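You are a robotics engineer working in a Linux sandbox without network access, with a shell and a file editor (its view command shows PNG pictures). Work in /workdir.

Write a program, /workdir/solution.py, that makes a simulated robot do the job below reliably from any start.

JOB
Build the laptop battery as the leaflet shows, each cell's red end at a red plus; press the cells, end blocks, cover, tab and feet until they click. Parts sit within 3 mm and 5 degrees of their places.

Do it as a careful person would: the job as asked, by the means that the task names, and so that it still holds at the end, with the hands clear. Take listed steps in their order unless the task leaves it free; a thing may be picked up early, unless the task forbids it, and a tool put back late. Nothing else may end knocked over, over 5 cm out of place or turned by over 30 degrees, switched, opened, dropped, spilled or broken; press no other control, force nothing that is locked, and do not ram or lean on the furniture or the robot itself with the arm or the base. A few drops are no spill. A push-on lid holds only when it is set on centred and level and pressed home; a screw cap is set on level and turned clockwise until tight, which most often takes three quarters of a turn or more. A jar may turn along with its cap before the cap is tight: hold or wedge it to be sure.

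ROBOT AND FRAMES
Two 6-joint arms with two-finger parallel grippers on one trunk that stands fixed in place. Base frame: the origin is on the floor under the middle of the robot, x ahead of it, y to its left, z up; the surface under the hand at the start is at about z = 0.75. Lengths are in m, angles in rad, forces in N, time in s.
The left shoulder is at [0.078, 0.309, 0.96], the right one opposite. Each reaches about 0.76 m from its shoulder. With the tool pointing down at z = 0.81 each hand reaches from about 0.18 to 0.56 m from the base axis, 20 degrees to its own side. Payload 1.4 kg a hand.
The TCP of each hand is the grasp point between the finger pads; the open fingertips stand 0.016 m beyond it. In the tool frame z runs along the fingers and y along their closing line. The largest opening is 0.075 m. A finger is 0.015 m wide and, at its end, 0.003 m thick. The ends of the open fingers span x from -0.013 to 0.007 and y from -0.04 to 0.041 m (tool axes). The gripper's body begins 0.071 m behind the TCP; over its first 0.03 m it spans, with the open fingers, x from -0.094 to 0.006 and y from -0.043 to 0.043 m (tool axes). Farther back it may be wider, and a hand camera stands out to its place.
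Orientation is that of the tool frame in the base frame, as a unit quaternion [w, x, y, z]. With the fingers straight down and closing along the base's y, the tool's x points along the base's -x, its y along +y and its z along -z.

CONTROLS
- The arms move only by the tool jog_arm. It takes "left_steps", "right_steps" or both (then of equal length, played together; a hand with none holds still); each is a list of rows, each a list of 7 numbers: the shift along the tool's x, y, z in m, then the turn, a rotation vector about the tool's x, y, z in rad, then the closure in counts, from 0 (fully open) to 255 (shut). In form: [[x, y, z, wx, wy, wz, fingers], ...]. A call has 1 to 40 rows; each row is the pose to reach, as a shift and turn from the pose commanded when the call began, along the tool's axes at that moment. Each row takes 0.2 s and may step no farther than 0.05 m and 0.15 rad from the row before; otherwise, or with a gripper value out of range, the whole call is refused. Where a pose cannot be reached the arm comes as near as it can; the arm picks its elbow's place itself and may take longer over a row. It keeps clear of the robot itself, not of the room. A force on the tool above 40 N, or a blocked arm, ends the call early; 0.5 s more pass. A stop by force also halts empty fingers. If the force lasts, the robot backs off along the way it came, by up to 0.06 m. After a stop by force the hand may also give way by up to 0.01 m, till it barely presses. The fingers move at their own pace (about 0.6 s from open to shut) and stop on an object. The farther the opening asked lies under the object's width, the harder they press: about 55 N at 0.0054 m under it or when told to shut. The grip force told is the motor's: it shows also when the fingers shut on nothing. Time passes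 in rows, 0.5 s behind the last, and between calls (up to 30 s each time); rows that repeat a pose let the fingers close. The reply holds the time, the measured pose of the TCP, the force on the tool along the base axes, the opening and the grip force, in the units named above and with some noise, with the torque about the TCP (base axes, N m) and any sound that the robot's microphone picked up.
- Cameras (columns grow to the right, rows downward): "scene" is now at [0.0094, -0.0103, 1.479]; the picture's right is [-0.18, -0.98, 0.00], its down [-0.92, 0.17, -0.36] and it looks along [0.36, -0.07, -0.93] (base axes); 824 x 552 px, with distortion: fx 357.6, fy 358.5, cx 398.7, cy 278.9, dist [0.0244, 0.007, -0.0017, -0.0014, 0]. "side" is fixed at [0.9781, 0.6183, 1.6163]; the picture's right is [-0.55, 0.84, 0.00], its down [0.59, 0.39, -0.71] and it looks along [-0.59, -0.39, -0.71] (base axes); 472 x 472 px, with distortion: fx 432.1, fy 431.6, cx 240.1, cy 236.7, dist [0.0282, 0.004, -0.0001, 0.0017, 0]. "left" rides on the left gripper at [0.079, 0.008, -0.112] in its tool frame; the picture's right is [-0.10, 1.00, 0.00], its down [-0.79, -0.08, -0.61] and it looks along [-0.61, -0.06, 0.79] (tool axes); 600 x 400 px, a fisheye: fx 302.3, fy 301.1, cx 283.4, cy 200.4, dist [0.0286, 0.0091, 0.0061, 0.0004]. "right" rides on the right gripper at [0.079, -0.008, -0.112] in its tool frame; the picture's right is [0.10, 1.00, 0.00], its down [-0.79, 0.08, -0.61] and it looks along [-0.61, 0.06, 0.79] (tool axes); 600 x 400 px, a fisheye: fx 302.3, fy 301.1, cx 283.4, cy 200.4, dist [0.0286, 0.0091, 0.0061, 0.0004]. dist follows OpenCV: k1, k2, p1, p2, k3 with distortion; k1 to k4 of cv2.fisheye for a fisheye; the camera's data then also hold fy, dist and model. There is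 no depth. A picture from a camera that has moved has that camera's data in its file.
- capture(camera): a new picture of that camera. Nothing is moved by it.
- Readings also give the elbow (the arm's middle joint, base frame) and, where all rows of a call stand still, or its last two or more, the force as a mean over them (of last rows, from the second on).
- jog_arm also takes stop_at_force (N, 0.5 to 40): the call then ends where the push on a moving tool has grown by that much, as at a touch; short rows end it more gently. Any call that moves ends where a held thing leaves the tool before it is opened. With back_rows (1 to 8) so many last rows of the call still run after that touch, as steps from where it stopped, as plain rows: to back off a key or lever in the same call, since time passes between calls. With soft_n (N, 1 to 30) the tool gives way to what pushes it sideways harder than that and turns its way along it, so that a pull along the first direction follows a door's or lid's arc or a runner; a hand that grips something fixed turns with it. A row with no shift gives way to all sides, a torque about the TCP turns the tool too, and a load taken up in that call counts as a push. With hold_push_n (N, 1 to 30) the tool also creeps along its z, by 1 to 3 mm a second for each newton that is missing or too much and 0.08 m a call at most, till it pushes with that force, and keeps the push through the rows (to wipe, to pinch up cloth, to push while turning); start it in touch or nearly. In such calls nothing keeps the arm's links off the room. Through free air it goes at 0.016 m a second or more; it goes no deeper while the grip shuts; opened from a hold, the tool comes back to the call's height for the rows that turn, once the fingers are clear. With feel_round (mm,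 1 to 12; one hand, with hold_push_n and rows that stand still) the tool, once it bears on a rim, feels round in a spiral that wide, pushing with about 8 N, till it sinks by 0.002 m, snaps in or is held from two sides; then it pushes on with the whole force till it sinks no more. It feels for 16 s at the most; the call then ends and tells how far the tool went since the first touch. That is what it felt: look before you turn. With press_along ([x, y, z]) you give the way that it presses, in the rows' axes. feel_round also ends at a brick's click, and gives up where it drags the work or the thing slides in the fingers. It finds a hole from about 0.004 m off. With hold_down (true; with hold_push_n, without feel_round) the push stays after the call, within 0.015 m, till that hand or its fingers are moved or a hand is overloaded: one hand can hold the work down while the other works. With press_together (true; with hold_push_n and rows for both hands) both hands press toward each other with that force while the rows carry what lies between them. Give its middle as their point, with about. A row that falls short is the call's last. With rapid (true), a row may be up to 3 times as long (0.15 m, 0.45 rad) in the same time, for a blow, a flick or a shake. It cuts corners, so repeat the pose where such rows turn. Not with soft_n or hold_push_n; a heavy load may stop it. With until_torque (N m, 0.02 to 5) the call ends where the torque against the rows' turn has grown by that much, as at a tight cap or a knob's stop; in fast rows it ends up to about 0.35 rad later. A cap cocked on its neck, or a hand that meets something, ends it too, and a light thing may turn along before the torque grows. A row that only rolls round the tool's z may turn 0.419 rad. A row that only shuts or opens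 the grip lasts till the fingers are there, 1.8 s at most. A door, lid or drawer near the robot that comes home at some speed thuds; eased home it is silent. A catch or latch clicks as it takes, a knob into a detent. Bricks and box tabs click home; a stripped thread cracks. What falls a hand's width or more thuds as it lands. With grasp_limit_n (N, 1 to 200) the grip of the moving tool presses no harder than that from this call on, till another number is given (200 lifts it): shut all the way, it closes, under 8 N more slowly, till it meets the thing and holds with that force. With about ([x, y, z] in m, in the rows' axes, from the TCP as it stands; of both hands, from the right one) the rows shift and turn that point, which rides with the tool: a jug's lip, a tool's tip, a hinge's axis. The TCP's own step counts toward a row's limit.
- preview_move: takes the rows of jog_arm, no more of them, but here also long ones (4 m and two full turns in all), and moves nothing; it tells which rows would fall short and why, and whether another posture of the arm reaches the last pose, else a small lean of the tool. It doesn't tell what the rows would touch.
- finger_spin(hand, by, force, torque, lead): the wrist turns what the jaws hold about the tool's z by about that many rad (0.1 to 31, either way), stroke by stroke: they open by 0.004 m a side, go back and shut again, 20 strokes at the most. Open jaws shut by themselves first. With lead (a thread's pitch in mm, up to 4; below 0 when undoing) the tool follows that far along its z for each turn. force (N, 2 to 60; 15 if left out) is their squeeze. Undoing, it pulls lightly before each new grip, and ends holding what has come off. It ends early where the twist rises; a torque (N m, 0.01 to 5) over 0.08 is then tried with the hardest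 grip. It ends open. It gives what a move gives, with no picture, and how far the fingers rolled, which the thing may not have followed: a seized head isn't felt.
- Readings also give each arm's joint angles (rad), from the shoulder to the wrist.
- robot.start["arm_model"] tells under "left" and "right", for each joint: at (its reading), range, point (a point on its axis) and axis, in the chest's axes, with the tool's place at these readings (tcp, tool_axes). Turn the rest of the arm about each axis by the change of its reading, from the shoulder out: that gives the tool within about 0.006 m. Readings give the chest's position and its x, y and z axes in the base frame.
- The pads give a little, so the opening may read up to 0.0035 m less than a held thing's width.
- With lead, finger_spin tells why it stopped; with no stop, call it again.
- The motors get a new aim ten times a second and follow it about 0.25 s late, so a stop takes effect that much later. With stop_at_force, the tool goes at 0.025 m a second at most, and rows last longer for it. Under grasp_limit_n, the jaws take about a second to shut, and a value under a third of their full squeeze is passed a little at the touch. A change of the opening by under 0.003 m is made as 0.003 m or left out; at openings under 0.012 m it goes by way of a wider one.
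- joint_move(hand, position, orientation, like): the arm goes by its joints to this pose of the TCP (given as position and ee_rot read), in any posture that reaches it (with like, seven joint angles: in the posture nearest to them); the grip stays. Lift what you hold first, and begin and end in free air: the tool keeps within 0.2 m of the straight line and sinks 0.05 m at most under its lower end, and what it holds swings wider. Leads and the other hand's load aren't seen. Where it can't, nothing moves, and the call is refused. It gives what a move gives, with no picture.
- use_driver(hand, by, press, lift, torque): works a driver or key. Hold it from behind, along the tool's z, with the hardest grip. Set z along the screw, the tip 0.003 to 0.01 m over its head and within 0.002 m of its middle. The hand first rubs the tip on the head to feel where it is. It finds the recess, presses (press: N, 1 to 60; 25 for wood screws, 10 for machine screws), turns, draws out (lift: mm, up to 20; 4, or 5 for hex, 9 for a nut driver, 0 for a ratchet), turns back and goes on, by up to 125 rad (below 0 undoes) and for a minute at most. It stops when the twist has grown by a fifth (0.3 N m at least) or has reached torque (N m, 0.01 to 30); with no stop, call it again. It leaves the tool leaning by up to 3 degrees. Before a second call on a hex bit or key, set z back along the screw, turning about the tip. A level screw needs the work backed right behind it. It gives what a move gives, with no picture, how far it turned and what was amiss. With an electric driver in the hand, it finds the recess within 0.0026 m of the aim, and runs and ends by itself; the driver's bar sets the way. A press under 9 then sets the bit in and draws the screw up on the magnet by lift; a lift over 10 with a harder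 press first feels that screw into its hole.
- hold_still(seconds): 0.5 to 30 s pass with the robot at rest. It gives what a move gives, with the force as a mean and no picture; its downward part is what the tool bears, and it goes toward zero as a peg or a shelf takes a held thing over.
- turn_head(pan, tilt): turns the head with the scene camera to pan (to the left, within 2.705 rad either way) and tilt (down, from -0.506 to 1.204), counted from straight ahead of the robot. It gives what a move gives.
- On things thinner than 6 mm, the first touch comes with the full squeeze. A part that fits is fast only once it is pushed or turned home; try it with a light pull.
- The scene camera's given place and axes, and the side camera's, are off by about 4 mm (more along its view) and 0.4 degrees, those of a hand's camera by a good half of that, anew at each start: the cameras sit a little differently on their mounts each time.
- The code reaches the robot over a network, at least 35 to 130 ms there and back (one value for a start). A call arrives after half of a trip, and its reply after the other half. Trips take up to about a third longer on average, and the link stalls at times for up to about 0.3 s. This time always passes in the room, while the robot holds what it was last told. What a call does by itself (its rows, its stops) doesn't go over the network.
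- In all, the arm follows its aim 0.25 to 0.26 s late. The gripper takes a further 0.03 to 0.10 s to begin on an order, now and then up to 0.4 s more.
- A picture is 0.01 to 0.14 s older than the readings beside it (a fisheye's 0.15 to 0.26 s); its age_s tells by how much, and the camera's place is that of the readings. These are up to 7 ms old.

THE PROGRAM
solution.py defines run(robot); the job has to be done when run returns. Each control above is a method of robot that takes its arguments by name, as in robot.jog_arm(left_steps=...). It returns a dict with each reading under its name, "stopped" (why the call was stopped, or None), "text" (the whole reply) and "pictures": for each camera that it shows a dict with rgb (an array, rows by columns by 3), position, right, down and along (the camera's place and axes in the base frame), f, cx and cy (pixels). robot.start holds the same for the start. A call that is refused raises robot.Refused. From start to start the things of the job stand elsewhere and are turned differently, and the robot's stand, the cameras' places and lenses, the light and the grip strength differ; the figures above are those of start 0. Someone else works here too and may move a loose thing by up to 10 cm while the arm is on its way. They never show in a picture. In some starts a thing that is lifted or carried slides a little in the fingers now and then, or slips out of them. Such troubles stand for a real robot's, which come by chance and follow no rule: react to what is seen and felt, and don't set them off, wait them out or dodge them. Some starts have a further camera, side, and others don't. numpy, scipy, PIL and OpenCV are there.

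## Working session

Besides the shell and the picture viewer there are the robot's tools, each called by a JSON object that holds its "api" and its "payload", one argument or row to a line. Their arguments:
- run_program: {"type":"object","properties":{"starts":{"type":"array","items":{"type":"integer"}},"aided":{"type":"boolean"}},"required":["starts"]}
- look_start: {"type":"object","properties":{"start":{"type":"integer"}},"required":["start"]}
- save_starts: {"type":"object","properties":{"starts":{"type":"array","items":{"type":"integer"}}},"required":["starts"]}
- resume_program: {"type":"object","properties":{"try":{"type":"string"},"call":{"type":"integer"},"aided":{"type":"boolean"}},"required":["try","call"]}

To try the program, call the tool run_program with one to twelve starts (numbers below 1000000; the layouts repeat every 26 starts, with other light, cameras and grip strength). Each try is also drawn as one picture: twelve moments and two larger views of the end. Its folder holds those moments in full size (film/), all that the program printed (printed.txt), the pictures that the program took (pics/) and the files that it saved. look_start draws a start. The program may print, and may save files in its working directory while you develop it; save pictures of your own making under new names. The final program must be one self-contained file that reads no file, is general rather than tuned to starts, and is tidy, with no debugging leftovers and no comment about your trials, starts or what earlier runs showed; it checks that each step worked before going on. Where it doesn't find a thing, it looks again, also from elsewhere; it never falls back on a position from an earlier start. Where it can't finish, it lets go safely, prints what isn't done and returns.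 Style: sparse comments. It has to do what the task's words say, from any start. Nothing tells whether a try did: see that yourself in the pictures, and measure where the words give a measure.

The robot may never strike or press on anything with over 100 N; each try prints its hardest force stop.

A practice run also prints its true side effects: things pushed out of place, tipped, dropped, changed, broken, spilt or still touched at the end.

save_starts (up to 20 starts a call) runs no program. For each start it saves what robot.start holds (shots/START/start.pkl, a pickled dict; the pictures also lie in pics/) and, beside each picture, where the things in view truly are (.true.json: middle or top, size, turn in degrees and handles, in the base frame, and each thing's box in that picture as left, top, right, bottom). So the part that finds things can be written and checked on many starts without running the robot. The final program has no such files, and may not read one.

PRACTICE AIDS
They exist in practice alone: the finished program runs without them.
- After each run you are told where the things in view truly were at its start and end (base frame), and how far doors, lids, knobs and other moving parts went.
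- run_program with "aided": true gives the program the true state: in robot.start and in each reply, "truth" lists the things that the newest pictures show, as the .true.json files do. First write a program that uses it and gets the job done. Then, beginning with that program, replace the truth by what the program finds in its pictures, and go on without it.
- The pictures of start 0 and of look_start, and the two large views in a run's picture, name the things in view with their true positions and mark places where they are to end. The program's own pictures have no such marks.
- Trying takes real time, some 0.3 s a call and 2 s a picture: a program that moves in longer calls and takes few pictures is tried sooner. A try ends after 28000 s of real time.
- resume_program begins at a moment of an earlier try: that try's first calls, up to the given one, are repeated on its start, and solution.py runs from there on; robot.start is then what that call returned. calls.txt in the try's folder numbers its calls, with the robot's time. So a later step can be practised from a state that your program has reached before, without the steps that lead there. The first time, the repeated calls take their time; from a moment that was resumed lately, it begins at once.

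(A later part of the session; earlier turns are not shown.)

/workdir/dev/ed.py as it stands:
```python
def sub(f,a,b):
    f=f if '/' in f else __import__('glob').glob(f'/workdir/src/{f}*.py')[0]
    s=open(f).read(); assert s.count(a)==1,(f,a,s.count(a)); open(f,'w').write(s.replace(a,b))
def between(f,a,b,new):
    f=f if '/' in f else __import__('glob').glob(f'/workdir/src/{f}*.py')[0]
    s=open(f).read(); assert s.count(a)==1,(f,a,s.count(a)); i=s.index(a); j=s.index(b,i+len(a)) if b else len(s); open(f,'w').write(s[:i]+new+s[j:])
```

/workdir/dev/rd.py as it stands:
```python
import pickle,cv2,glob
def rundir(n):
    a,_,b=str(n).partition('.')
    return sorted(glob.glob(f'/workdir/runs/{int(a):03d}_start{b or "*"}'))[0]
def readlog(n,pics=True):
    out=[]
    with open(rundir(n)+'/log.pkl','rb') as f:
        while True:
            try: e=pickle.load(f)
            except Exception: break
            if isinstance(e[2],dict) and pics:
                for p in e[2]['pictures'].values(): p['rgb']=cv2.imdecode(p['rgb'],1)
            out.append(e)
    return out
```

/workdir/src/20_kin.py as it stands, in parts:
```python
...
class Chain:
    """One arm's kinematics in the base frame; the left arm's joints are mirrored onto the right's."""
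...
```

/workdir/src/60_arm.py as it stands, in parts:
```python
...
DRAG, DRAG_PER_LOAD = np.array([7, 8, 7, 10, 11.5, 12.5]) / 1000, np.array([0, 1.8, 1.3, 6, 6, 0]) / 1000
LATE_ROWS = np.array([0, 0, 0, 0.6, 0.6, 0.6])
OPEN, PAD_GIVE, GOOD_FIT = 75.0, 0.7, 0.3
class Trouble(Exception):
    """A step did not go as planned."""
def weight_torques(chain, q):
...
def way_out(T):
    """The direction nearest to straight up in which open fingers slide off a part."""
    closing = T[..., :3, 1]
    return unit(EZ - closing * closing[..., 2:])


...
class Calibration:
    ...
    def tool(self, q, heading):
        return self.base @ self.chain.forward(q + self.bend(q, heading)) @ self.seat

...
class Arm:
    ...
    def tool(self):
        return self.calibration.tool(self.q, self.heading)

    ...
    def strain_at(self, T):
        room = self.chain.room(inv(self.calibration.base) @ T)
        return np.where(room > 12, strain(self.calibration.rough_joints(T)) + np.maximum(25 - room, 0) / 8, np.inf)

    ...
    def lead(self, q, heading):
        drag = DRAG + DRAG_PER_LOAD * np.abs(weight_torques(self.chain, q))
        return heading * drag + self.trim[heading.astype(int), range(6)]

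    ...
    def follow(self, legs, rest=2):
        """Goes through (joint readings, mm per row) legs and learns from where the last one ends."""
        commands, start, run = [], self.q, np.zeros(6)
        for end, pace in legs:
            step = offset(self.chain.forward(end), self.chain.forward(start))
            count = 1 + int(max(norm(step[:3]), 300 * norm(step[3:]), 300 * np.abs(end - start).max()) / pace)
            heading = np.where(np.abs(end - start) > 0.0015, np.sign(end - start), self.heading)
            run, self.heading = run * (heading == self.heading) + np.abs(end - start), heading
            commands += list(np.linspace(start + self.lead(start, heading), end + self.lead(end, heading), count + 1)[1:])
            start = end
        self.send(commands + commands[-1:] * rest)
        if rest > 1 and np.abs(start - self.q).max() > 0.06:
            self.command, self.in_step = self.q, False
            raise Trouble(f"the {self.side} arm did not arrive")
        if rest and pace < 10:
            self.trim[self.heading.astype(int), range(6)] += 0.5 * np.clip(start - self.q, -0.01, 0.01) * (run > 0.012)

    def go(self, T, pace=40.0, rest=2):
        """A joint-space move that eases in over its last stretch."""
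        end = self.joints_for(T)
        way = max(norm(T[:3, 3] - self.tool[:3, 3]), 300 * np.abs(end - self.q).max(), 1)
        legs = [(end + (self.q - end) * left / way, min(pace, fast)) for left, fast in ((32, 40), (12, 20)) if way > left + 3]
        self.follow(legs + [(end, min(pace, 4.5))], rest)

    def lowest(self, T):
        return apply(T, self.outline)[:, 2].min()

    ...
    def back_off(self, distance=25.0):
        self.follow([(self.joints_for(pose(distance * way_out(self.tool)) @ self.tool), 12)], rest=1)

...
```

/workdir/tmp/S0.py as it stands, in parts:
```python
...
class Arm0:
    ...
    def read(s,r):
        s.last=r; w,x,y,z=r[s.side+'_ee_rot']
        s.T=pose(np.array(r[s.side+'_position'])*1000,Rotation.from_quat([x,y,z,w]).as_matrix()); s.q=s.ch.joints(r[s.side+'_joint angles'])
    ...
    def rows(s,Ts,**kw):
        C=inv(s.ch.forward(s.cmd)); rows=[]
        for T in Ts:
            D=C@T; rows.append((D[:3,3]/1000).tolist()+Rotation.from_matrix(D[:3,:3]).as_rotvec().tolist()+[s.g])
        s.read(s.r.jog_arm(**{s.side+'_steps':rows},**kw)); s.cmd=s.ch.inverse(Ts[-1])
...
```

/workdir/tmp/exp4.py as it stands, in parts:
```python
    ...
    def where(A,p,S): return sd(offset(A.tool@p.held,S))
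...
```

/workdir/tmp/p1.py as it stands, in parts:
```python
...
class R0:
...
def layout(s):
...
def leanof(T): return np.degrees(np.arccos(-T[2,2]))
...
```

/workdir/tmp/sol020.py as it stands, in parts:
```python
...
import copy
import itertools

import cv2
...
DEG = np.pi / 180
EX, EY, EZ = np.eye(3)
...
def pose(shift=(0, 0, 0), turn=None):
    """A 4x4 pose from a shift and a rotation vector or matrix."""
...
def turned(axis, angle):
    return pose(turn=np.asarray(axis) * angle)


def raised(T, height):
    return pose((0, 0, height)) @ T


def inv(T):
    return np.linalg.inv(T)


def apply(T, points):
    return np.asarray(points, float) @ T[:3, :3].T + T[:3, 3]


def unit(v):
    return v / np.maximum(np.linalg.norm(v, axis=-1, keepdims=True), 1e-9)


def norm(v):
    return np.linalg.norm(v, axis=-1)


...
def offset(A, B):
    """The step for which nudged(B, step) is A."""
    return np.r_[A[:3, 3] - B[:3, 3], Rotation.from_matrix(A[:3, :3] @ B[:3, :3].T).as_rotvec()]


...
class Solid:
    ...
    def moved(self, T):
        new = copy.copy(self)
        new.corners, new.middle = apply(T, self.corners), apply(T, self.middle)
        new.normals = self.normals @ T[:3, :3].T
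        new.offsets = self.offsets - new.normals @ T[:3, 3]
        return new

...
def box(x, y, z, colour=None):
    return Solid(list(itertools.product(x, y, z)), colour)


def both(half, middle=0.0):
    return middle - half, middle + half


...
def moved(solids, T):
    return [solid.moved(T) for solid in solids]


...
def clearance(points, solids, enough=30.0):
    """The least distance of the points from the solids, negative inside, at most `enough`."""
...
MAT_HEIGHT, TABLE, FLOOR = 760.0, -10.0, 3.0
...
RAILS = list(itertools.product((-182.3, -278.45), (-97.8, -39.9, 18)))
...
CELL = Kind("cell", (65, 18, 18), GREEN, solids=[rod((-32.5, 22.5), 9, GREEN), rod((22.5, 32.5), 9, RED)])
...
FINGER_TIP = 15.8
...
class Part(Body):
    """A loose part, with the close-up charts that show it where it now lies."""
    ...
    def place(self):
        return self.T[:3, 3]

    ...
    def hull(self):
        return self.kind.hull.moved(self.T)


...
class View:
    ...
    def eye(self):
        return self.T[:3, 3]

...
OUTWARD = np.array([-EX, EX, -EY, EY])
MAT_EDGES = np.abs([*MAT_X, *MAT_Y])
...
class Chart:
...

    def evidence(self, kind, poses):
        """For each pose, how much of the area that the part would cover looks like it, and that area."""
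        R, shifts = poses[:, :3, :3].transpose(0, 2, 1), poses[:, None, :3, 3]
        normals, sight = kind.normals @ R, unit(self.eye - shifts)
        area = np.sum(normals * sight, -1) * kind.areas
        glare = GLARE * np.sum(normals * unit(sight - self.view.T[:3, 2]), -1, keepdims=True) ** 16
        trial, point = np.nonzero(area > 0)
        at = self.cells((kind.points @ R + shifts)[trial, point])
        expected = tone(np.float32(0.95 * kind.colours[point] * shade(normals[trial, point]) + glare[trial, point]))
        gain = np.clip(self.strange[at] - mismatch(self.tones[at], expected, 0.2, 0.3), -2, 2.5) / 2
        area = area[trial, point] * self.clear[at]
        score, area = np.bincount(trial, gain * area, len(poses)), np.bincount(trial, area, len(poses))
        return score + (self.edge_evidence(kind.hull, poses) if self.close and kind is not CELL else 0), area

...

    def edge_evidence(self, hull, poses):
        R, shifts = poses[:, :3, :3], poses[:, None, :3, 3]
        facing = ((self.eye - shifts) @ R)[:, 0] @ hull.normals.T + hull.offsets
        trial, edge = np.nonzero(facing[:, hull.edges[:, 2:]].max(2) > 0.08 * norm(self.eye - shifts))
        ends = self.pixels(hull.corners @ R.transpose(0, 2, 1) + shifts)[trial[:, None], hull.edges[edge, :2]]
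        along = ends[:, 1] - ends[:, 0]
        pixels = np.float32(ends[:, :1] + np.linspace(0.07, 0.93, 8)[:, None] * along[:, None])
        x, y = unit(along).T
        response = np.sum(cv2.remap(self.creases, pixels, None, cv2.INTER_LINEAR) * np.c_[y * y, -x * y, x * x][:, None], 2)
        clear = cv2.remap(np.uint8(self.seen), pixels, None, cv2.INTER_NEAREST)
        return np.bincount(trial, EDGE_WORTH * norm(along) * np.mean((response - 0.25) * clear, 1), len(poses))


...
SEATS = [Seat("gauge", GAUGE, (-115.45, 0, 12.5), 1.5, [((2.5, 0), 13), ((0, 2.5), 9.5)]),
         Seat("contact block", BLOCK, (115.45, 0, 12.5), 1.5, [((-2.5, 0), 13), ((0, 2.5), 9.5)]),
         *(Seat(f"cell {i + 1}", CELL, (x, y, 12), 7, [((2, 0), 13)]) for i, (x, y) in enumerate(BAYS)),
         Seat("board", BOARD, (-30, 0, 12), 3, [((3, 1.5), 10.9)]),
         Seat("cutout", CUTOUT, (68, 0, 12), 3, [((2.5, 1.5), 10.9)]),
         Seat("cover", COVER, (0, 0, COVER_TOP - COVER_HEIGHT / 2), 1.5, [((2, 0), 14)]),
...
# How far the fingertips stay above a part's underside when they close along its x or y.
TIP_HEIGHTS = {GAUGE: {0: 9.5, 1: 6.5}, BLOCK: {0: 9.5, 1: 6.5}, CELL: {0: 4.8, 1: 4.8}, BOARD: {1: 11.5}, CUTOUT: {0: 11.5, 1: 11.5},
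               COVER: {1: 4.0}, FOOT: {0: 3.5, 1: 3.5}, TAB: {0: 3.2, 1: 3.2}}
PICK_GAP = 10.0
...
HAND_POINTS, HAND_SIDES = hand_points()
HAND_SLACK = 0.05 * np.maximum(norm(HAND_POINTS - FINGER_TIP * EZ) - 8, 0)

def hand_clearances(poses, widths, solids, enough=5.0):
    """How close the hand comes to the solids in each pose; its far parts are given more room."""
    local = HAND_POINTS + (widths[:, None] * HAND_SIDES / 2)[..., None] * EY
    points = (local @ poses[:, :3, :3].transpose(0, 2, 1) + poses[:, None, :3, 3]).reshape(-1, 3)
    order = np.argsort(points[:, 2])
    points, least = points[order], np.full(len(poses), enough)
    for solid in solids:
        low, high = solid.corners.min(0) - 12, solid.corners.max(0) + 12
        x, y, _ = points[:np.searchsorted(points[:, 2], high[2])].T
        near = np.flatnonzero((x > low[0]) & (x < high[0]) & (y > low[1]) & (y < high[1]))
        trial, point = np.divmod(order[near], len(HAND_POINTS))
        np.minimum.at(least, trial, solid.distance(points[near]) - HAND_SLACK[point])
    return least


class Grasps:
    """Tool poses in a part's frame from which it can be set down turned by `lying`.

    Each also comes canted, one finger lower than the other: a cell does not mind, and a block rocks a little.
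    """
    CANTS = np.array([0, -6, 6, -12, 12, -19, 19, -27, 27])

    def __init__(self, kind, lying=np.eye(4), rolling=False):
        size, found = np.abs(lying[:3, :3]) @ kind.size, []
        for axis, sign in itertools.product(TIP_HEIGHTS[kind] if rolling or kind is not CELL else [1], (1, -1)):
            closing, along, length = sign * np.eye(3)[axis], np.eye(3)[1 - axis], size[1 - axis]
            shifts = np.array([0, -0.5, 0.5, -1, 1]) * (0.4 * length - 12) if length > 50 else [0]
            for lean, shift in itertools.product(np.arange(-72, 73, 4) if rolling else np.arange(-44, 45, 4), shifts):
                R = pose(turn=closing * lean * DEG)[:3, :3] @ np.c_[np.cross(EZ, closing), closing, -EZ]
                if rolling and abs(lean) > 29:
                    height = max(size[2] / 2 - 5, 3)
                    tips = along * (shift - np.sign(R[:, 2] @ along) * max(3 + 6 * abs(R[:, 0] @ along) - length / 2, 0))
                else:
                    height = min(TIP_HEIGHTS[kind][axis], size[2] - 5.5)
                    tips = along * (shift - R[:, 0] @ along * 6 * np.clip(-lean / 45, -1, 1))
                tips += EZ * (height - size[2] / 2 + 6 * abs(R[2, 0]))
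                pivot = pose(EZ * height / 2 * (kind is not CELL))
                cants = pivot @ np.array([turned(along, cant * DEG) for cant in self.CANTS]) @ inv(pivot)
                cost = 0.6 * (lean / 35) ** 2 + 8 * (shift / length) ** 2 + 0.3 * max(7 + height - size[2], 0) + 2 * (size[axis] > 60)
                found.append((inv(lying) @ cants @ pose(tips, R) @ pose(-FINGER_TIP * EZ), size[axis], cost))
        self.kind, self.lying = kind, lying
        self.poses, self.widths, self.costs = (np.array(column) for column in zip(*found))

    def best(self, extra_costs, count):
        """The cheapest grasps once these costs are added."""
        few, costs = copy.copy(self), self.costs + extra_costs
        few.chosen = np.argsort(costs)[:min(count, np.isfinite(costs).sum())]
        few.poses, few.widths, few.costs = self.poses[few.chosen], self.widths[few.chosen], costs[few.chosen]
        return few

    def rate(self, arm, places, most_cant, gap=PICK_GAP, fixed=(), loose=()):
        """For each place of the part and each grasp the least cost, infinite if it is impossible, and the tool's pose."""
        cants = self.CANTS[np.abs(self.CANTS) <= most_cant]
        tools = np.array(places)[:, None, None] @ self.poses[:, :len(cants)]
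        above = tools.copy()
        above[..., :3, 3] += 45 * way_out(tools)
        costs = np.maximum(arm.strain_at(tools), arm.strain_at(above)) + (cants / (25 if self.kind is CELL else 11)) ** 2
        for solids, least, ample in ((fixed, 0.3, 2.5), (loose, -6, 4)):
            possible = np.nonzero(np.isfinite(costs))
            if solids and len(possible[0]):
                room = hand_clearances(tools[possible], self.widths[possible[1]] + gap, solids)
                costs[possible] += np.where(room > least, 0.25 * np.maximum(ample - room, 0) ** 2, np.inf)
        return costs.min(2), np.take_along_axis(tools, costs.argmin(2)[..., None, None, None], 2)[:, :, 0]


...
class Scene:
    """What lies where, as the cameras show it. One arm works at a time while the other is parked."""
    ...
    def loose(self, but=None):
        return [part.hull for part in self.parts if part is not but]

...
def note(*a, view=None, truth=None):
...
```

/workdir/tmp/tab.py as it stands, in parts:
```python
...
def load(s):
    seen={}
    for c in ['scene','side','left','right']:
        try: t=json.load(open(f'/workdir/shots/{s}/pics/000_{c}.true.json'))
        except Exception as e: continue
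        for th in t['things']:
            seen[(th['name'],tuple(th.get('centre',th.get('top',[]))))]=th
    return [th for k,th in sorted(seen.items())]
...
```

{"api": "run_program", "payload": {
  "starts": [6,9,22],
  "aided": true
}}

```text
start 6: the program ran to its end; ended at 261 s after 146 calls; force stops 0; side effects: none; picture: runs/022_start6/film.png
truly, at the start (base frame, m): red protection board middle [0.65, -0.256, 0.769], turned -64.0 degrees; yellow thermal cutout middle [0.512, -0.189, 0.769], turned -125.0 degrees; green round cell middle [0.449, 0.261, 0.769], turned -85.0 degrees; green round cell middle [0.429, 0.151, 0.77], turned 24.0 degrees; green round cell middle [0.507, 0.266, 0.769], turned 95.0 degrees; green round cell middle [0.515, 0.171, 0.769], turned -85.0 degrees; green round cell middle [0.607, 0.339, 0.766], turned 159.0 degrees; green round cell middle [0.573, 0.176, 0.769], turned -85.0 degrees; blue contact block middle [0.469, -0.241, 0.767], turned -5.0 degrees; white charge gauge middle [0.492, -0.348, 0.763], turned -170.0 degrees; black battery cover middle [0.473, -0.016, 0.768], turned -85.0 degrees; orange release tab middle [0.452, -0.365, 0.755], turned 81.0 degrees; grey battery foot middle [0.588, -0.24, 0.765], turned -97.0 degrees; grey battery foot middle [0.458, -0.293, 0.765], turned -83.0 degrees; battery leaflet middle [0.52, 0.576, 0.883], turned -65.0 degrees; battery mat board middle [0.531, -0.011, 0.758], turned -85.0 degrees
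truly, at the end (base frame, m): red protection board middle [0.65, -0.256, 0.769], turned -64.0 degrees; yellow thermal cutout middle [0.512, -0.189, 0.769], turned -125.0 degrees; green round cell middle [0.449, 0.261, 0.769], turned -85.0 degrees; green round cell middle [0.429, 0.151, 0.77], turned 24.0 degrees; green round cell middle [0.507, 0.266, 0.769], turned 95.0 degrees; green round cell middle [0.515, 0.171, 0.769], turned -85.0 degrees; green round cell middle [0.607, 0.339, 0.766], turned 159.0 degrees; green round cell middle [0.573, 0.176, 0.769], turned -85.0 degrees; blue contact block middle [0.469, -0.241, 0.767], turned -5.0 degrees; white charge gauge middle [0.492, -0.348, 0.763], turned -170.0 degrees; black battery cover middle [0.473, -0.016, 0.768], turned -85.0 degrees; orange release tab middle [0.452, -0.365, 0.755], turned 81.0 degrees; grey battery foot middle [0.588, -0.24, 0.765], turned -97.0 degrees; grey battery foot middle [0.458, -0.293, 0.765], turned -83.0 degrees; copper heat sink middle [0.756, -0.225, 0.766], turned -87.0 degrees; green processor middle [0.769, -0.213, 0.766], turned -87.0 degrees
truly, parts that move: top key slides from 0 (shut) to 2 (open) mm: -0 at the start, -0 to -0 on the way, -0 at the end; fan wheel turns from 0 (shut) to 360 (open) degrees: -0 at the start, -0 to -0 on the way, -0 at the end

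start 9: the program ran to its end; ended at 261 s after 146 calls; force stops 0; side effects: none; picture: runs/022_start9/film.png
truly, at the start (base frame, m): red protection board middle [0.377, -0.221, 0.759], turned -84.0 degrees; yellow thermal cutout middle [0.476, -0.419, 0.754], turned 168.0 degrees; green round cell middle [0.45, 0.195, 0.769], turned -90.0 degrees; green round cell middle [0.449, 0.099, 0.769], turned 90.0 degrees; green round cell middle [0.508, 0.194, 0.769], turned 90.0 degrees; green round cell middle [0.507, 0.098, 0.769], turned -90.0 degrees; green round cell middle [0.566, 0.194, 0.769], turned -90.0 degrees; green round cell middle [0.583, 0.152, 0.769], turned 4.0 degrees; blue contact block middle [0.496, -0.318, 0.767], turned -12.0 degrees; white charge gauge middle [0.499, -0.465, 0.757], turned -88.0 degrees; black battery cover middle [0.448, -0.083, 0.768], turned -90.0 degrees; orange release tab middle [0.393, -0.363, 0.762], turned 135.0 degrees; grey battery foot middle [0.624, -0.359, 0.755], turned 3.0 degrees; grey battery foot middle [0.617, -0.177, 0.762], turned -99.0 degrees; battery leaflet middle [0.55, 0.501, 0.883], turned -70.0 degrees; battery mat board middle [0.506, -0.084, 0.758], turned -90.0 degrees
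truly, at the end (base frame, m): red protection board middle [0.377, -0.221, 0.759], turned -84.0 degrees; yellow thermal cutout middle [0.476, -0.419, 0.754], turned 168.0 degrees; green round cell middle [0.45, 0.195, 0.769], turned -90.0 degrees; green round cell middle [0.449, 0.099, 0.769], turned 90.0 degrees; green round cell middle [0.508, 0.194, 0.769], turned 90.0 degrees; green round cell middle [0.507, 0.098, 0.769], turned -90.0 degrees; green round cell middle [0.566, 0.194, 0.769], turned -90.0 degrees; green round cell middle [0.583, 0.152, 0.769], turned 4.0 degrees; blue contact block middle [0.496, -0.318, 0.767], turned -12.0 degrees; white charge gauge middle [0.499, -0.465, 0.757], turned -88.0 degrees; black battery cover middle [0.448, -0.083, 0.768], turned -90.0 degrees; orange release tab middle [0.393, -0.363, 0.762], turned 135.0 degrees; grey battery foot middle [0.624, -0.359, 0.755], turned 3.0 degrees; grey battery foot middle [0.617, -0.177, 0.762], turned -99.0 degrees; grey battery shell middle [0.546, -0.084, 0.768], turned -90.0 degrees; front left heat sink screw middle [0.698, -0.288, 0.77], turned to 0.0 degrees (shut 0.0, open 2320.0)
truly, parts that move: top key slides from 0 (shut) to 2 (open) mm: -0 at the start, -0 to -0 on the way, -0 at the end; fan wheel turns from 0 (shut) to 360 (open) degrees: -0 at the start, -0 to -0 on the way, -0 at the end; esc key slides from 0 (shut) to 2 (open) mm: -0 at the start, -0 to -0 on the way, -0 at the end; front left heat sink screw turns from 0 (shut) to 2320 (open) degrees: 0 at the start, 0 to 0 on the way, 0 at the end

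start 22: the program ran to its end; ended at 257 s after 146 calls; force stops 0; side effects: none; picture: runs/022_start22/film.png
truly, at the start (base frame, m): red protection board middle [0.615, -0.104, 0.76], turned -100.0 degrees; yellow thermal cutout middle [0.381, -0.328, 0.769], turned -17.0 degrees; green round cell middle [0.518, 0.155, 0.769], turned -111.0 degrees; green round cell middle [0.474, 0.082, 0.769], turned 81.0 degrees; green round cell middle [0.546, 0.168, 0.769], turned 81.0 degrees; green round cell middle [0.531, 0.073, 0.769], turned -99.0 degrees; green round cell middle [0.603, 0.159, 0.769], turned -99.0 degrees; green round cell middle [0.588, 0.064, 0.769], turned -99.0 degrees; blue contact block middle [0.484, -0.48, 0.757], turned -83.0 degrees; white charge gauge middle [0.567, -0.437, 0.763], turned 86.0 degrees; black battery cover middle [0.445, -0.098, 0.768], turned -99.0 degrees; orange release tab middle [0.361, -0.263, 0.761], turned -145.0 degrees; grey battery foot middle [0.337, -0.457, 0.755], turned -166.0 degrees; grey battery foot middle [0.407, -0.468, 0.755], turned 71.0 degrees; battery mat board middle [0.502, -0.107, 0.758], turned -99.0 degrees; grey battery shell middle [0.542, -0.113, 0.768], turned -99.0 degrees
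truly, at the end (base frame, m): red protection board middle [0.615, -0.104, 0.76], turned -100.0 degrees; yellow thermal cutout middle [0.381, -0.328, 0.769], turned -17.0 degrees; green round cell middle [0.518, 0.155, 0.769], turned -111.0 degrees; green round cell middle [0.474, 0.082, 0.769], turned 81.0 degrees; green round cell middle [0.546, 0.168, 0.769], turned 81.0 degrees; green round cell middle [0.531, 0.073, 0.769], turned -99.0 degrees; green round cell middle [0.603, 0.159, 0.769], turned -99.0 degrees; green round cell middle [0.588, 0.064, 0.769], turned -99.0 degrees; blue contact block middle [0.484, -0.48, 0.757], turned -83.0 degrees; white charge gauge middle [0.567, -0.437, 0.763], turned 86.0 degrees; black battery cover middle [0.445, -0.098, 0.768], turned -99.0 degrees; orange release tab middle [0.361, -0.263, 0.761], turned -145.0 degrees; grey battery foot middle [0.337, -0.457, 0.755], turned -166.0 degrees; grey battery foot middle [0.407, -0.468, 0.755], turned 71.0 degrees; grey battery shell middle [0.542, -0.113, 0.768], turned -99.0 degrees; blue bulb blower middle [0.744, -0.211, 0.797]
truly, parts that move: fan wheel turns from 0 (shut) to 360 (open) degrees: -0 at the start, -0 to -0 on the way, -0 at the end; esc key slides from 0 (shut) to 2 (open) mm: -0 at the start, -0 to -0 on the way, -0 at the end; f one key slides from 0 (shut) to 2 (open) mm: -0 at the start, -0 to -0 on the way, -0 at the end; f two key slides from 0 (shut) to 2 (open) mm: -0 at the start, -0 to -0 on the way, -0 at the end
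```

```bash
cd /workdir && cat > tmp/j2.py <<'E'
exec(open('/workdir/dev/common.py').read())
ch=Chain('right'); R={k:[] for k in range(6)}
for f in glob.glob('runs/022*/probe.pkl'):
    D=pickle.load(open(f,'rb')); rows=[]
    for k,e,tr,err,lag,o in D:
        c,s=np.cos(e[0]),np.sin(e[0]); rows.append((k,np.r_[o[0]*c+o[1]*s,o[1]*c-o[0]*s,o[2],1000*err*np.sign(tr)]))
    m=np.mean([r for _,r in rows],0); print(f,m)
    for k,r in rows: R[k].append(r-m)
for k in R: print(k,'mean',np.mean(R[k],0).round(1),'sd',np.std(R[k],0).round(1))
E
python3 tmp/j2.py
```

```text
runs/022_start6/probe.pkl [-1.89 -0.33 -4.1   0.95  6.02  6.12  2.47  2.83  1.47]
runs/022_start9/probe.pkl [-1.21 -0.11 -3.3   0.32  5.62  3.45  1.8   1.44  3.6 ]
runs/022_start22/probe.pkl [-1.05 -0.14 -3.52  0.76  7.12  2.35  1.69  0.93  0.19]
0 mean [ 0.5  0.1  0.5 -0.4 -0.6 -1.9 -0.2 -0.3  1.3] sd [0.9 0.8 1.4 1.7 3.1 5.8 4.7 2.6 2.5]
1 mean [ 0.3  0.   0.7  0.9 -1.8  0.4  1.6 -0.   0.2] sd [0.8 1.  1.3 1.8 2.9 5.8 4.8 3.1 2.8]
2 mean [ 0.5  0.3  0.9  0.1 -0.5 -2.4 -1.2  0.4  0.4] sd [0.9 1.  1.8 2.1 4.3 8.3 6.5 3.3 3. ]
3 mean [-0.4  0.2 -0.3 -1.1  0.5 -0.3 -1.4  0.6  0.6] sd [1.2 0.9 1.4 2.1 5.2 8.4 5.5 4.1 3.1]
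4 mean [-0.8 -0.  -1.4  0.5  3.4  0.7 -1.5  0.3 -1.9] sd [1.  0.9 1.2 2.7 5.  7.  5.2 3.  3.3]
5 mean [-0.1 -0.6 -0.5  0.1 -1.   3.5  2.8 -1.  -0.6] sd [0.9 1.2 1.7 2.4 4.6 7.3 5.  4.8 3.6]
```

```bash
cd /workdir && cat > tmp/j3.py <<'E'
exec(open('/workdir/dev/common.py').read())
ch=Chain('right'); sets={}
for f in glob.glob('runs/022*/probe.pkl'):
    sets[f[5:16]]=[(tr,lag,weight_torques(ch,e)) for k,e,tr,err,lag,o in pickle.load(open(f,'rb')) if k<3]
for d in pickle.load(open('tmp/j1.pkl','rb')):
    if np.abs(d['err']).max()<.02: sets.setdefault(d['run']+d['side'],[]).append((d['travel'],d['lag'],d['tau']))
im=np.full((460,1500,3),255,np.uint8); cols=[(255,0,0),(0,150,0),(0,0,255),(0,0,0),(150,150,150),(255,0,255),(0,200,255),(200,200,0),(100,0,100)]
for (n,D),c in zip(sets.items(),cols):
    for k,(j,r) in enumerate(((1,12),(2,7),(3,1.6))):
        for tr,lag,tau in D:
            if abs(tr[j])>.014: cv2.circle(im,(int(500*k+(100+380*tau[j]/-r)),int(230-6000*lag[j])),3,c,-1 if tr[j]>0 else 1)
        for y in range(-30,31,10): cv2.line(im,(500*k,230-6*y),(500*k+490,230-6*y),(220,220,220))
print(list(sets),sets[n][0][2])
cv2.imwrite('tmp/o1.png',im)
E
sed -i 's/tau\[j\]\/-r/tau[j]\/r/' tmp/j3.py; python3 tmp/j3.py
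```

```text
['022_start6/', '022_start9/', '022_start22', '20.1left', '20.1right', '20.10left', '20.10right', '20.17left', '20.17right'] [ 0.   10.25  4.22 -0.34 -0.   -0.  ]
```

View /workdir/tmp/o1.png

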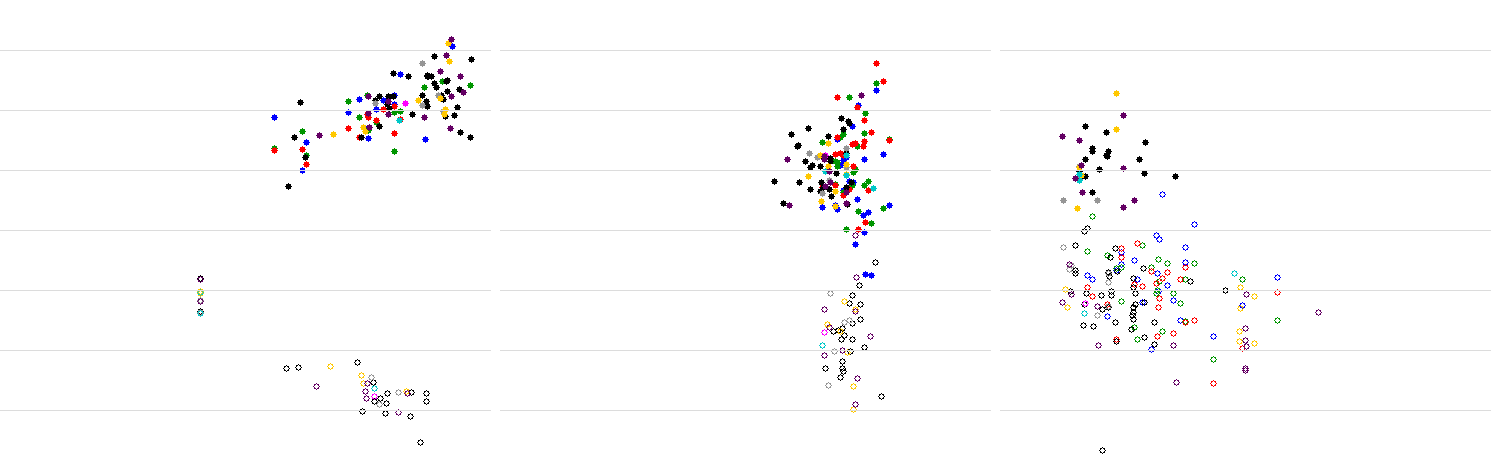

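```bash
cd /workdir
python3 - <<'E'
import sys; sys.path+=['/workdir/dev']
from ed import *
sub('60','LATE_ROWS = np.array([0, 0, 0, 0.6, 0.6, 0.6])','DROOP, LATE_ROWS = np.array([0, 4.5, 3.5, -1, 0, 0]) / 1000, np.array([0, 0, 0, 0.6, 0.6, 0.6])')
sub('60','return heading * drag + self.trim','return heading * drag - DROOP + self.trim')
sub('60','+= 0.5 * np.clip(start - self.q','+= 0.25 * np.clip(start - self.q')
sub('60','if rest and pace < 10:','if rest > 1 and pace < 10:')
sub('60','''    def lowest(self''','''    def land(self, T):
        """Comes down to a pose, again if the joints stick too far from it."""
        for slack in (1.3, 1.6, 2.0, 3.0):
            self.go(T, 5)
            miss = offset(self.tool, T)
            note("landed", miss)
            if abs(miss[2]) < slack and norm(miss[:2]) < slack + 1:
                return
            self.back_off(12)
        raise Trouble(f"something is in the way of the {self.side} hand")

    def lowest(self''')
# finder
sub('55','''    def evidence(self, kind, poses):''','''    def colour_evidence(self, kind, poses):''')
between('55','''        score, area = np.bincount(trial, gain''','''    def edge_evidence''','''        return np.bincount(trial, gain * area, len(poses)), np.bincount(trial, area, len(poses))

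    def evidence(self, kind, poses):
        score, area = self.colour_evidence(kind, poses)
        return score + (self.edge_evidence(kind.hull, poses) if self.close and kind is not CELL else 0), area

    def shows(self, kind, T):
        (colour,), (area,) = self.colour_evidence(kind, T[None])
        area = max(area, kind.areas.sum() / 10)
        return colour > 0.1 * area and self.evidence(kind, T[None])[0][0] > 0.3 * area

''')
sub('55','clear = cv2.remap(np.uint8(self.seen)','clear = cv2.remap(np.uint8(self.clear)')
# planner
between('70','''def hand_clearances(''','''    local = ''','''def hand_clearances(poses, widths, solids, enough=5.0):
    """How close the hand comes to the solids in each pose; its far parts are given more room."""
    if len(poses) > 800:
        return np.concatenate([hand_clearances(poses[i:i + 800], widths[i:i + 800], solids) for i in range(0, len(poses), 800)])
''')
between('70','''class Grasps:''',None,'''class Grasps:
    """Tool poses in a part's frame from which it can be set down turned by `lying`.

    Each also comes canted, one finger lower than the other: a cell does not mind, and a block rocks a little.
    """
    CANTS = np.array([0, -6, 6, -12, 12, -19, 19, -27, 27, -35, 35, -43, 43])

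    def __init__(self, kind, lying=np.eye(4), rolling=False, lift=0.0):
        size, found = np.abs(lying[:3, :3]) @ kind.size, []
        heights = TIP_HEIGHTS[kind] if lying[2, 2] > 0.5 else {axis: max(size[2] - 9, 3) for axis in (0, 1) if size[axis] < 60}
        for axis, sign in itertools.product(heights if rolling or kind is not CELL else [1], (1, -1)):
            closing, along, length = sign * np.eye(3)[axis], np.eye(3)[1 - axis], size[1 - axis]
            shifts = np.array([0, -0.5, 0.5, -1, 1]) * (0.4 * length - 12) if length > 50 else [0]
            cants = np.array([turned(along, cant * DEG) for cant in self.CANTS])
            for lean, shift in itertools.product(np.arange(-72, 73, 4) if rolling else np.arange(-44, 45, 4), shifts):
                R = pose(turn=closing * lean * DEG)[:3, :3] @ np.c_[np.cross(EZ, closing), closing, -EZ]
                if rolling and abs(lean) > 29:
                    height = max(size[2] / 2 - 5, 3)
                    tips = along * (shift - np.sign(R[:, 2] @ along) * max(3 + 6 * abs(R[:, 0] @ along) - length / 2, 0))
                else:
                    height = min(heights[axis], size[2] - 5.5)
                    tips = along * (shift - R[:, 0] @ along * 6 * np.clip(-lean / 45, -1, 1))
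                tips += EZ * (height - size[2] / 2 + 6 * abs(R[2, 0]))
                pivot = pose(EZ * height / 2 * (kind is not CELL))
                cost = 0.6 * (lean / 35) ** 2 + 8 * (shift / length) ** 2 + 0.3 * max(7 + height - size[2], 0) + 4 * (size[axis] > 60)
                found.append((inv(lying) @ pivot @ cants @ inv(pivot) @ pose(tips, R) @ pose(-(FINGER_TIP + lift) * EZ),
                              size[axis], cost + lift ** 2))
        self.kind, self.lying = kind, lying
        self.poses, self.widths, self.costs = (np.array(column) for column in zip(*found))

    def best(self, extra_costs, count):
        """The cheapest grasps once these costs are added."""
        few, costs = copy.copy(self), self.costs + extra_costs
        few.chosen = np.argsort(costs)[:min(count, np.isfinite(costs).sum())]
        few.poses, few.widths, few.costs = self.poses[few.chosen], self.widths[few.chosen], costs[few.chosen]
        return few

    def rate(self, arm, places, most_cant, gap=PICK_GAP, fixed=(), loose=()):
        """For each place of the part and each grasp the least cost, infinite if it is impossible, and the tool's pose."""
        cants = self.CANTS[np.abs(self.CANTS) <= most_cant]
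        tools = np.array(places)[:, None, None] @ self.poses[:, :len(cants)]
        above = tools.copy()
        above[..., :3, 3] += 45 * way_out(tools)
        costs = np.maximum(arm.strain_at(tools), arm.strain_at(above)) + (cants / (25 if self.kind is CELL else 11)) ** 2
        for solids, least, ample in ((fixed, 0.0, 2.5), (loose, -4, 4)):
            possible = np.nonzero(np.isfinite(costs))
            if solids and len(possible[0]):
                room = hand_clearances(tools[possible], self.widths[possible[1]] + gap, solids)
                costs[possible] += np.where(room > least, 0.25 * np.maximum(ample - room, 0) ** 2, np.inf)
        return costs.min(2), np.take_along_axis(tools, costs.argmin(2)[..., None, None, None], 2)[:, :, 0]


class Move:
    """One carry: the tool's poses at both ends and the part's pose in the tool. A final move ends at the seat."""

    def __init__(self, cost, arm, grasps, i, gap, take, leave, final):
        self.cost, self.arm, self.width, self.gap, self.final = cost, arm, grasps.widths[i], gap, final
        self.hold, self.take, self.leave = inv(grasps.poses[i, 0]), take, leave


def cheapest(moves):
    return min((move for move in moves if move and np.isfinite(move.cost)), key=lambda move: move.cost, default=None)


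def with_up(axis):
    """The turn that lays a part down with one of its sides up."""
    return pose(turn=np.cross(axis, EZ) * np.pi / 2)


class Planner:
    """Finds the best way for a part to its seat: directly, or by way of free spots on the mat."""
    TIGHTNESS = ((0, PICK_GAP), (0, 6), (2, PICK_GAP), (2, 6), (3.5, 8))

    def __init__(self, scene, seat):
        self.arms, self.seat, self.kind, self.loose = scene.arms, seat, seat.kind, scene.loose
        self.fixed = scene.fixed + [box(both(900), both(900), (-300, TABLE))]
        self.targets = [scene.battery.T @ raised(T, seat.proud) for T in seat.ways]
        self.at_seat = functools.cache(self.at_seat)

    def at_seat(self, arm, lift):
        grasps = Grasps(self.kind, lift=lift)
        return grasps, *grasps.rate(arm, self.targets, self.seat.most_cant, 8 * self.seat.clicks, self.fixed)

    def ease(self, part):
        """Ranks the parts that could fill the seat; one that lies astray on the battery comes first."""
        move = self.direct(part, 0, PICK_GAP)
        return (move.cost if move else 20) + 3 * part.detours - 100 * np.all(np.abs(part.place[:2]) < (140, 35))

    def direct(self, part, lift, gap):
        moves = []
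        for arm in self.arms:
            every, seat_costs, leaves = self.at_seat(arm, lift)
            grasps = every.best(seat_costs.min(0), 200)
            if len(grasps.costs) and (self.kind is CELL or part.T[2, 2] > 0.4):
                (costs,), (takes,) = grasps.rate(arm, [part.T], 45, gap, self.fixed, self.loose())
                costs += grasps.costs + 0.5 * arm.parked
                i = costs.argmin()
                leave = leaves[seat_costs[:, grasps.chosen[i]].argmin(), grasps.chosen[i]]
                moves.append(Move(costs[i], arm, grasps, i, gap, takes[i], leave, True))
        return cheapest(moves)

    def spots(self, part, lying):
        """Free poses on the mat and what it costs to go on from them. Cells go best on the rails, where they cannot roll."""
        half = np.abs(lying[:3, :3]) @ self.kind.size / 2
        grid = itertools.product(np.arange(-270, 271, 45), (-115, -55, -10), np.arange(0, 360, 30))
        spots = [(pose((x, y, half[2]), EZ * yaw * DEG) @ lying, 2.0 * (self.kind is CELL)) for x, y, yaw in grid]
        things = self.loose(part) + [solid for solid in self.fixed if solid.corners[:, 2].max() > 1]
        spots = [(T, cost) for T, cost in spots if clearance(apply(T, self.kind.points[::3]), things, 9) >= 9
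                 and np.all(apply(T, 0.6 * self.kind.hull.corners) @ OUTWARD.T < MAT_EDGES - 8)]
        if self.kind is CELL:
            railed = [pose((x, y, half[2]), EZ * yaw) for x, y in RAILS for yaw in (0, np.pi)]
            spots += [(T, 0.0) for T in railed if clearance(apply(T, self.kind.points), self.loose(part), 12) >= 12]
        places, costs = np.array([T for T, _ in spots]).reshape(-1, 4, 4), np.array([cost for _, cost in spots])
        costs = costs + self.onward(places, lying, self.loose(part)) + norm(places[:, :3, 3] - part.place) / 500
        return places, costs + 2.5 + 2 * part.detours

    def onward(self, places, lying, loose):
        upright = lying[2, 2] > 0.5
        least = (14.0 if upright else 28.0) + np.abs(places[:, 0, 3]) / 100
        for arm in self.arms:
            if upright:
                every, seat_costs, _ = self.at_seat(arm, 0)
                grasps = every.best(seat_costs.min(0), 30)
            else:
                every = Grasps(self.kind, rolling=True)
                grasps = every.best(np.where(np.abs(every.poses[:, 0, :3, 2] @ lying[2, :3] + 0.74) < 0.05, 8.0, np.inf), 12)
            least = np.minimum(least, np.min(grasps.rate(arm, places, 0, PICK_GAP, self.fixed, loose)[0] + grasps.costs, 1, initial=np.inf))
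        return least

    def lyings(self, part):
        """How the part may be put down next: it can be rolled by a quarter turn at a time."""
        up = part.T[2, :3]
        if self.kind is CELL or up[2] > 0.6:
            return [np.eye(4)]
        axis = np.argmin(self.kind.size[:2]) if up[2] < -0.8 else np.argmax(np.abs(up[:2]))
        return [with_up(np.copysign(1, up[axis]) * np.eye(3)[axis])] + [np.eye(4)] * bool(up[2] > -0.5)

    def detour(self, part, lying, places, place_costs, lift, gap):
        moves, every = [], Grasps(self.kind, lying, True, lift)
        for arm in self.arms if len(places) else []:
            (costs,), (takes,) = every.rate(arm, [part.T], 45, gap, self.fixed, self.loose())
            for i in every.best(costs, 30).chosen:
                grasp = every.best(np.where(np.arange(len(costs)) == i, costs + 0.5 * arm.parked, np.inf), 1)
                if not cheapest(moves) or grasp.costs[0] + place_costs.min() < cheapest(moves).cost:
                    cost, leave = self.set_down(arm, grasp, places, place_costs, self.loose(part))
                    moves.append(Move(cost, arm, grasp, 0, gap, takes[i], leave, False))
        return cheapest(moves)

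    def set_down(self, arm, grasp, places, place_costs, loose):
        """The least cost with one grasp, and the tool's pose. The part may be let go on an edge, to fall flat."""
        closing, up = grasp.poses[0, 0, :3, 1], grasp.lying[2, :3]
        length, height = np.abs([np.cross(closing, up), up]) @ self.kind.size
        tilts = np.array([0, -0.17, 0.17, -0.35, 0.35, -0.55, 0.55]) * np.arctan2(length, height) if length < 50 else [0]
        targets = np.concatenate([raised(places @ turned(closing, a), (length * abs(np.sin(a)) - height * (1 - np.cos(a))) / 2
                                         * (self.kind is not CELL)) for a in tilts])
        base = np.concatenate([place_costs + grasp.costs[0] + 8 * a ** 2 for a in tilts])
        lowest = np.min((targets @ grasp.poses[0, 0])[:, 2] @ np.c_[HAND_POINTS, np.ones(len(HAND_POINTS))].T - HAND_SLACK, 1)
        short = np.argsort(np.where(lowest > 0.5, base + grasp.rate(arm, targets, 0)[0][:, 0], np.inf))[:60]
        costs, leaves = grasp.rate(arm, targets[short], 0, PICK_GAP, self.fixed + loose)
        costs = costs[:, 0] + base[short]
        return costs.min(), leaves[costs.argmin(), 0]

    def move(self, part):
        """The cheapest next move; the fingers open less and reach less deep only where they have to."""
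        best, stations = None, None
        for lift, gap in self.TIGHTNESS:
            best = cheapest([best, self.direct(part, lift, gap)])
            if best and best.cost < 3.2 + 2 * part.detours + lift ** 2:
                break
            stations = stations or [(lying, *self.spots(part, lying)) for lying in self.lyings(part)]
            best = cheapest([best, *(self.detour(part, *station, lift, gap) for station in stations)])
        return best
''')
sub('10','import itertools\n','import functools\nimport itertools\n')
sub('70','CELL: {0: 4.8, 1: 4.8}','CELL: {0: 4.8, 1: 5.3}')
E
cat > tmp/p2.py <<'E'
__name__='x'; exec(open('/workdir/tmp/p1.py').read())
for s in eval(sys.argv[1]):
    parts,arms=layout(s); S=Scene(R0(s)); S.arms=arms; S.parts=parts=[Part(p.kind,p.T) for p in parts]; o=''; t=time.time()
    for seat in SEATS:
        k=seat.kind; cand=[p for p in parts if p.kind is k]
        p=min(cand,key=Planner(S,seat).ease)
        for n in range(5):
            m=Planner(S,seat).move(p)
            if m is None: o+=f' [{seat.name} NONE]'; break
            for A in arms: A.parked=A is not m.arm
            if m.final:
                if m.cost>2.5: o+=f' {seat.name}({m.arm.side[0]} {m.cost:.1f} g{m.gap:.0f})'
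                break
            tg=m.leave@m.hold; p.detours+=1
            o+=f' {seat.name}>({m.arm.side[0]} {m.cost:.1f} g{m.gap:.0f} L{leanof(m.take):.0f}/{leanof(m.leave):.0f} t{leanof(-tg):.0f} @{tg[0,3]:.0f},{tg[1,3]:.0f})'
            a=np.abs(tg[2,:3]).argmax(); z=tg[:3,a]*np.sign(tg[2,a]); p.T=pose((*tg[:2,3],k.size[a]/2),pose(turn=unit(np.cross(z,EZ))*np.arccos(min(1,z[2])))[:3,:3]@tg[:3,:3])
        parts.remove(p)
        S.battery.model=S.battery.model+moved(k.solids,seat.T)
    print(s,f'{time.time()-t:.0f}s',o,flush=True)
E
export OMP_NUM_THREADS=1; (python3 -W ignore tmp/p2.py 'range(0,26,2)' > tmp/a.txt 2>&1 &  python3 -W ignore tmp/p2.py 'range(1,26,2)' > tmp/b.txt 2>&1; wait); cat tmp/a.txt tmp/b.txt | sort -n
```

```text
0 7s  cutout>(r 12.9 g10 L36/36 t90 @270,-10) cutout>(r 5.9 g10 L42/43 t5 @270,-10) tab(r 3.1 g10)
1 4s  cell 6>(l 3.1 g10 L8/8 t0 @-182,18)
2 8s  gauge>(r 4.7 g10 L46/35 t9 @225,-115) contact block(r 4.8 g6) tab>(l 7.3 g6 L30/41 t19 @-45,-115)
3 5s  cell 6>(l 3.0 g10 L0/0 t0 @-182,18) right foot>(r 6.3 g10 L28/41 t23 @90,-55)
4 8s  cell 5>(l 3.1 g10 L8/8 t0 @-278,-98) cell 6>(l 3.8 g10 L12/12 t0 @-278,-98) board(r 5.5 g10) left foot>(r 16.4 g10 L41/40 t90 @45,-55) left foot>(l 6.5 g10 L46/35 t9 @0,-115)
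5 7s  cell 6>(l 3.1 g10 L7/4 t0 @-182,-98) cutout>(l 13.0 g6 L8/8 t90 @-225,-115) cutout>(l 6.1 g10 L50/40 tnan @-225,-115)
6 4s  gauge>(r 4.8 g10 L24/8 t0 @180,-115) cell 3(l 2.6 g10) cell 6>(l 6.2 g10 L29/12 t0 @-278,-98) board(r 4.1 g10)
7 4s  gauge(r 3.3 g10)
8 5s  gauge>(r 3.8 g10 L0/0 t0 @180,-115) cell 6>(l 7.5 g10 L28/28 t0 @-278,-40)
9 5s  cell 6>(l 5.4 g10 L10/8 t0 @-278,-98) cutout>(r 4.7 g10 L42/39 t9 @270,-55) right foot>(r 6.4 g10 L31/41 t23 @180,-10)
10 4s  cell 6>(l 3.1 g10 L13/12 t0 @-278,-40)
11 4s  gauge>(r 4.3 g10 L0/0 t0 @180,-115) cell 6>(l 4.3 g10 L13/4 t0 @-182,-40)
12 3s  gauge(r 2.6 g10) cell 6(l 2.7 g10)
13 4s  [cell 6 NONE]
14 6s  gauge>(r 6.0 g10 L38/33 t19 @180,-115) contact block>(r 5.3 g10 L38/33 t19 @270,-55)
15 6s  gauge>(r 3.9 g10 L16/16 t0 @180,-115) board(l 4.9 g10) cutout>(l 8.6 g6 L38/43 t9 @-225,-115)
16 8s  cutout(r 2.5 g10) right foot>(r 14.9 g6 L40/40 t90 @180,-10) right foot>(r 5.3 g10 L50/40 tnan @180,-10) tab>(r 4.6 g10 L32/32 t0 @270,-115)
17 3s  gauge(r 3.1 g10)
18 4s  gauge>(r 4.7 g10 L0/0 t0 @180,-115) contact block(r 4.6 g10) cell 3(l 3.1 g10) cell 5>(l 3.1 g10 L0/0 t0 @-278,-98) cell 6>(l 4.1 g10 L10/8 t0 @-278,-98) board(r 2.8 g10)
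19 10s  gauge(r 2.8 g10) cell 1(r 2.8 g10) cell 2>(l 5.4 g10 L6/0 t0 @-182,-98) cell 3>(r 7.6 g10 L44/44 t0 @180,-115) cell 4(l 3.8 g10) cell 5(l 8.3 g10) cell 6>(l 19.5 g10 L30/28 t0 @-182,-98) cell 6(r 4.7 g10) right foot>(r 8.7 g10 L43/45 t23 @180,-10)
20 3s  contact block(r 2.9 g10)
21 5s  cell 3(r 2.6 g10) cell 5>(l 3.5 g10 L4/4 t0 @-182,-98) cell 6(r 8.0 g6)
22 6s  cell 6>(l 5.3 g10 L14/8 t0 @-182,-98) board(r 13.0 g10)
23 8s  gauge>(r 19.5 g10 L16/25 t9 @180,-10) left foot>(r 4.0 g10 L20/20 t0 @135,-115) right foot>(l 17.8 g10 L42/39 t9 @90,-115)
24 5s  cell 6>(l 3.2 g10 L4/4 t0 @-182,18)
25 8s  tab>(r 12.0 g6 L4/4 t90 @45,-115) tab>(l 6.0 g10 L50/40 tnan @45,-55)
```

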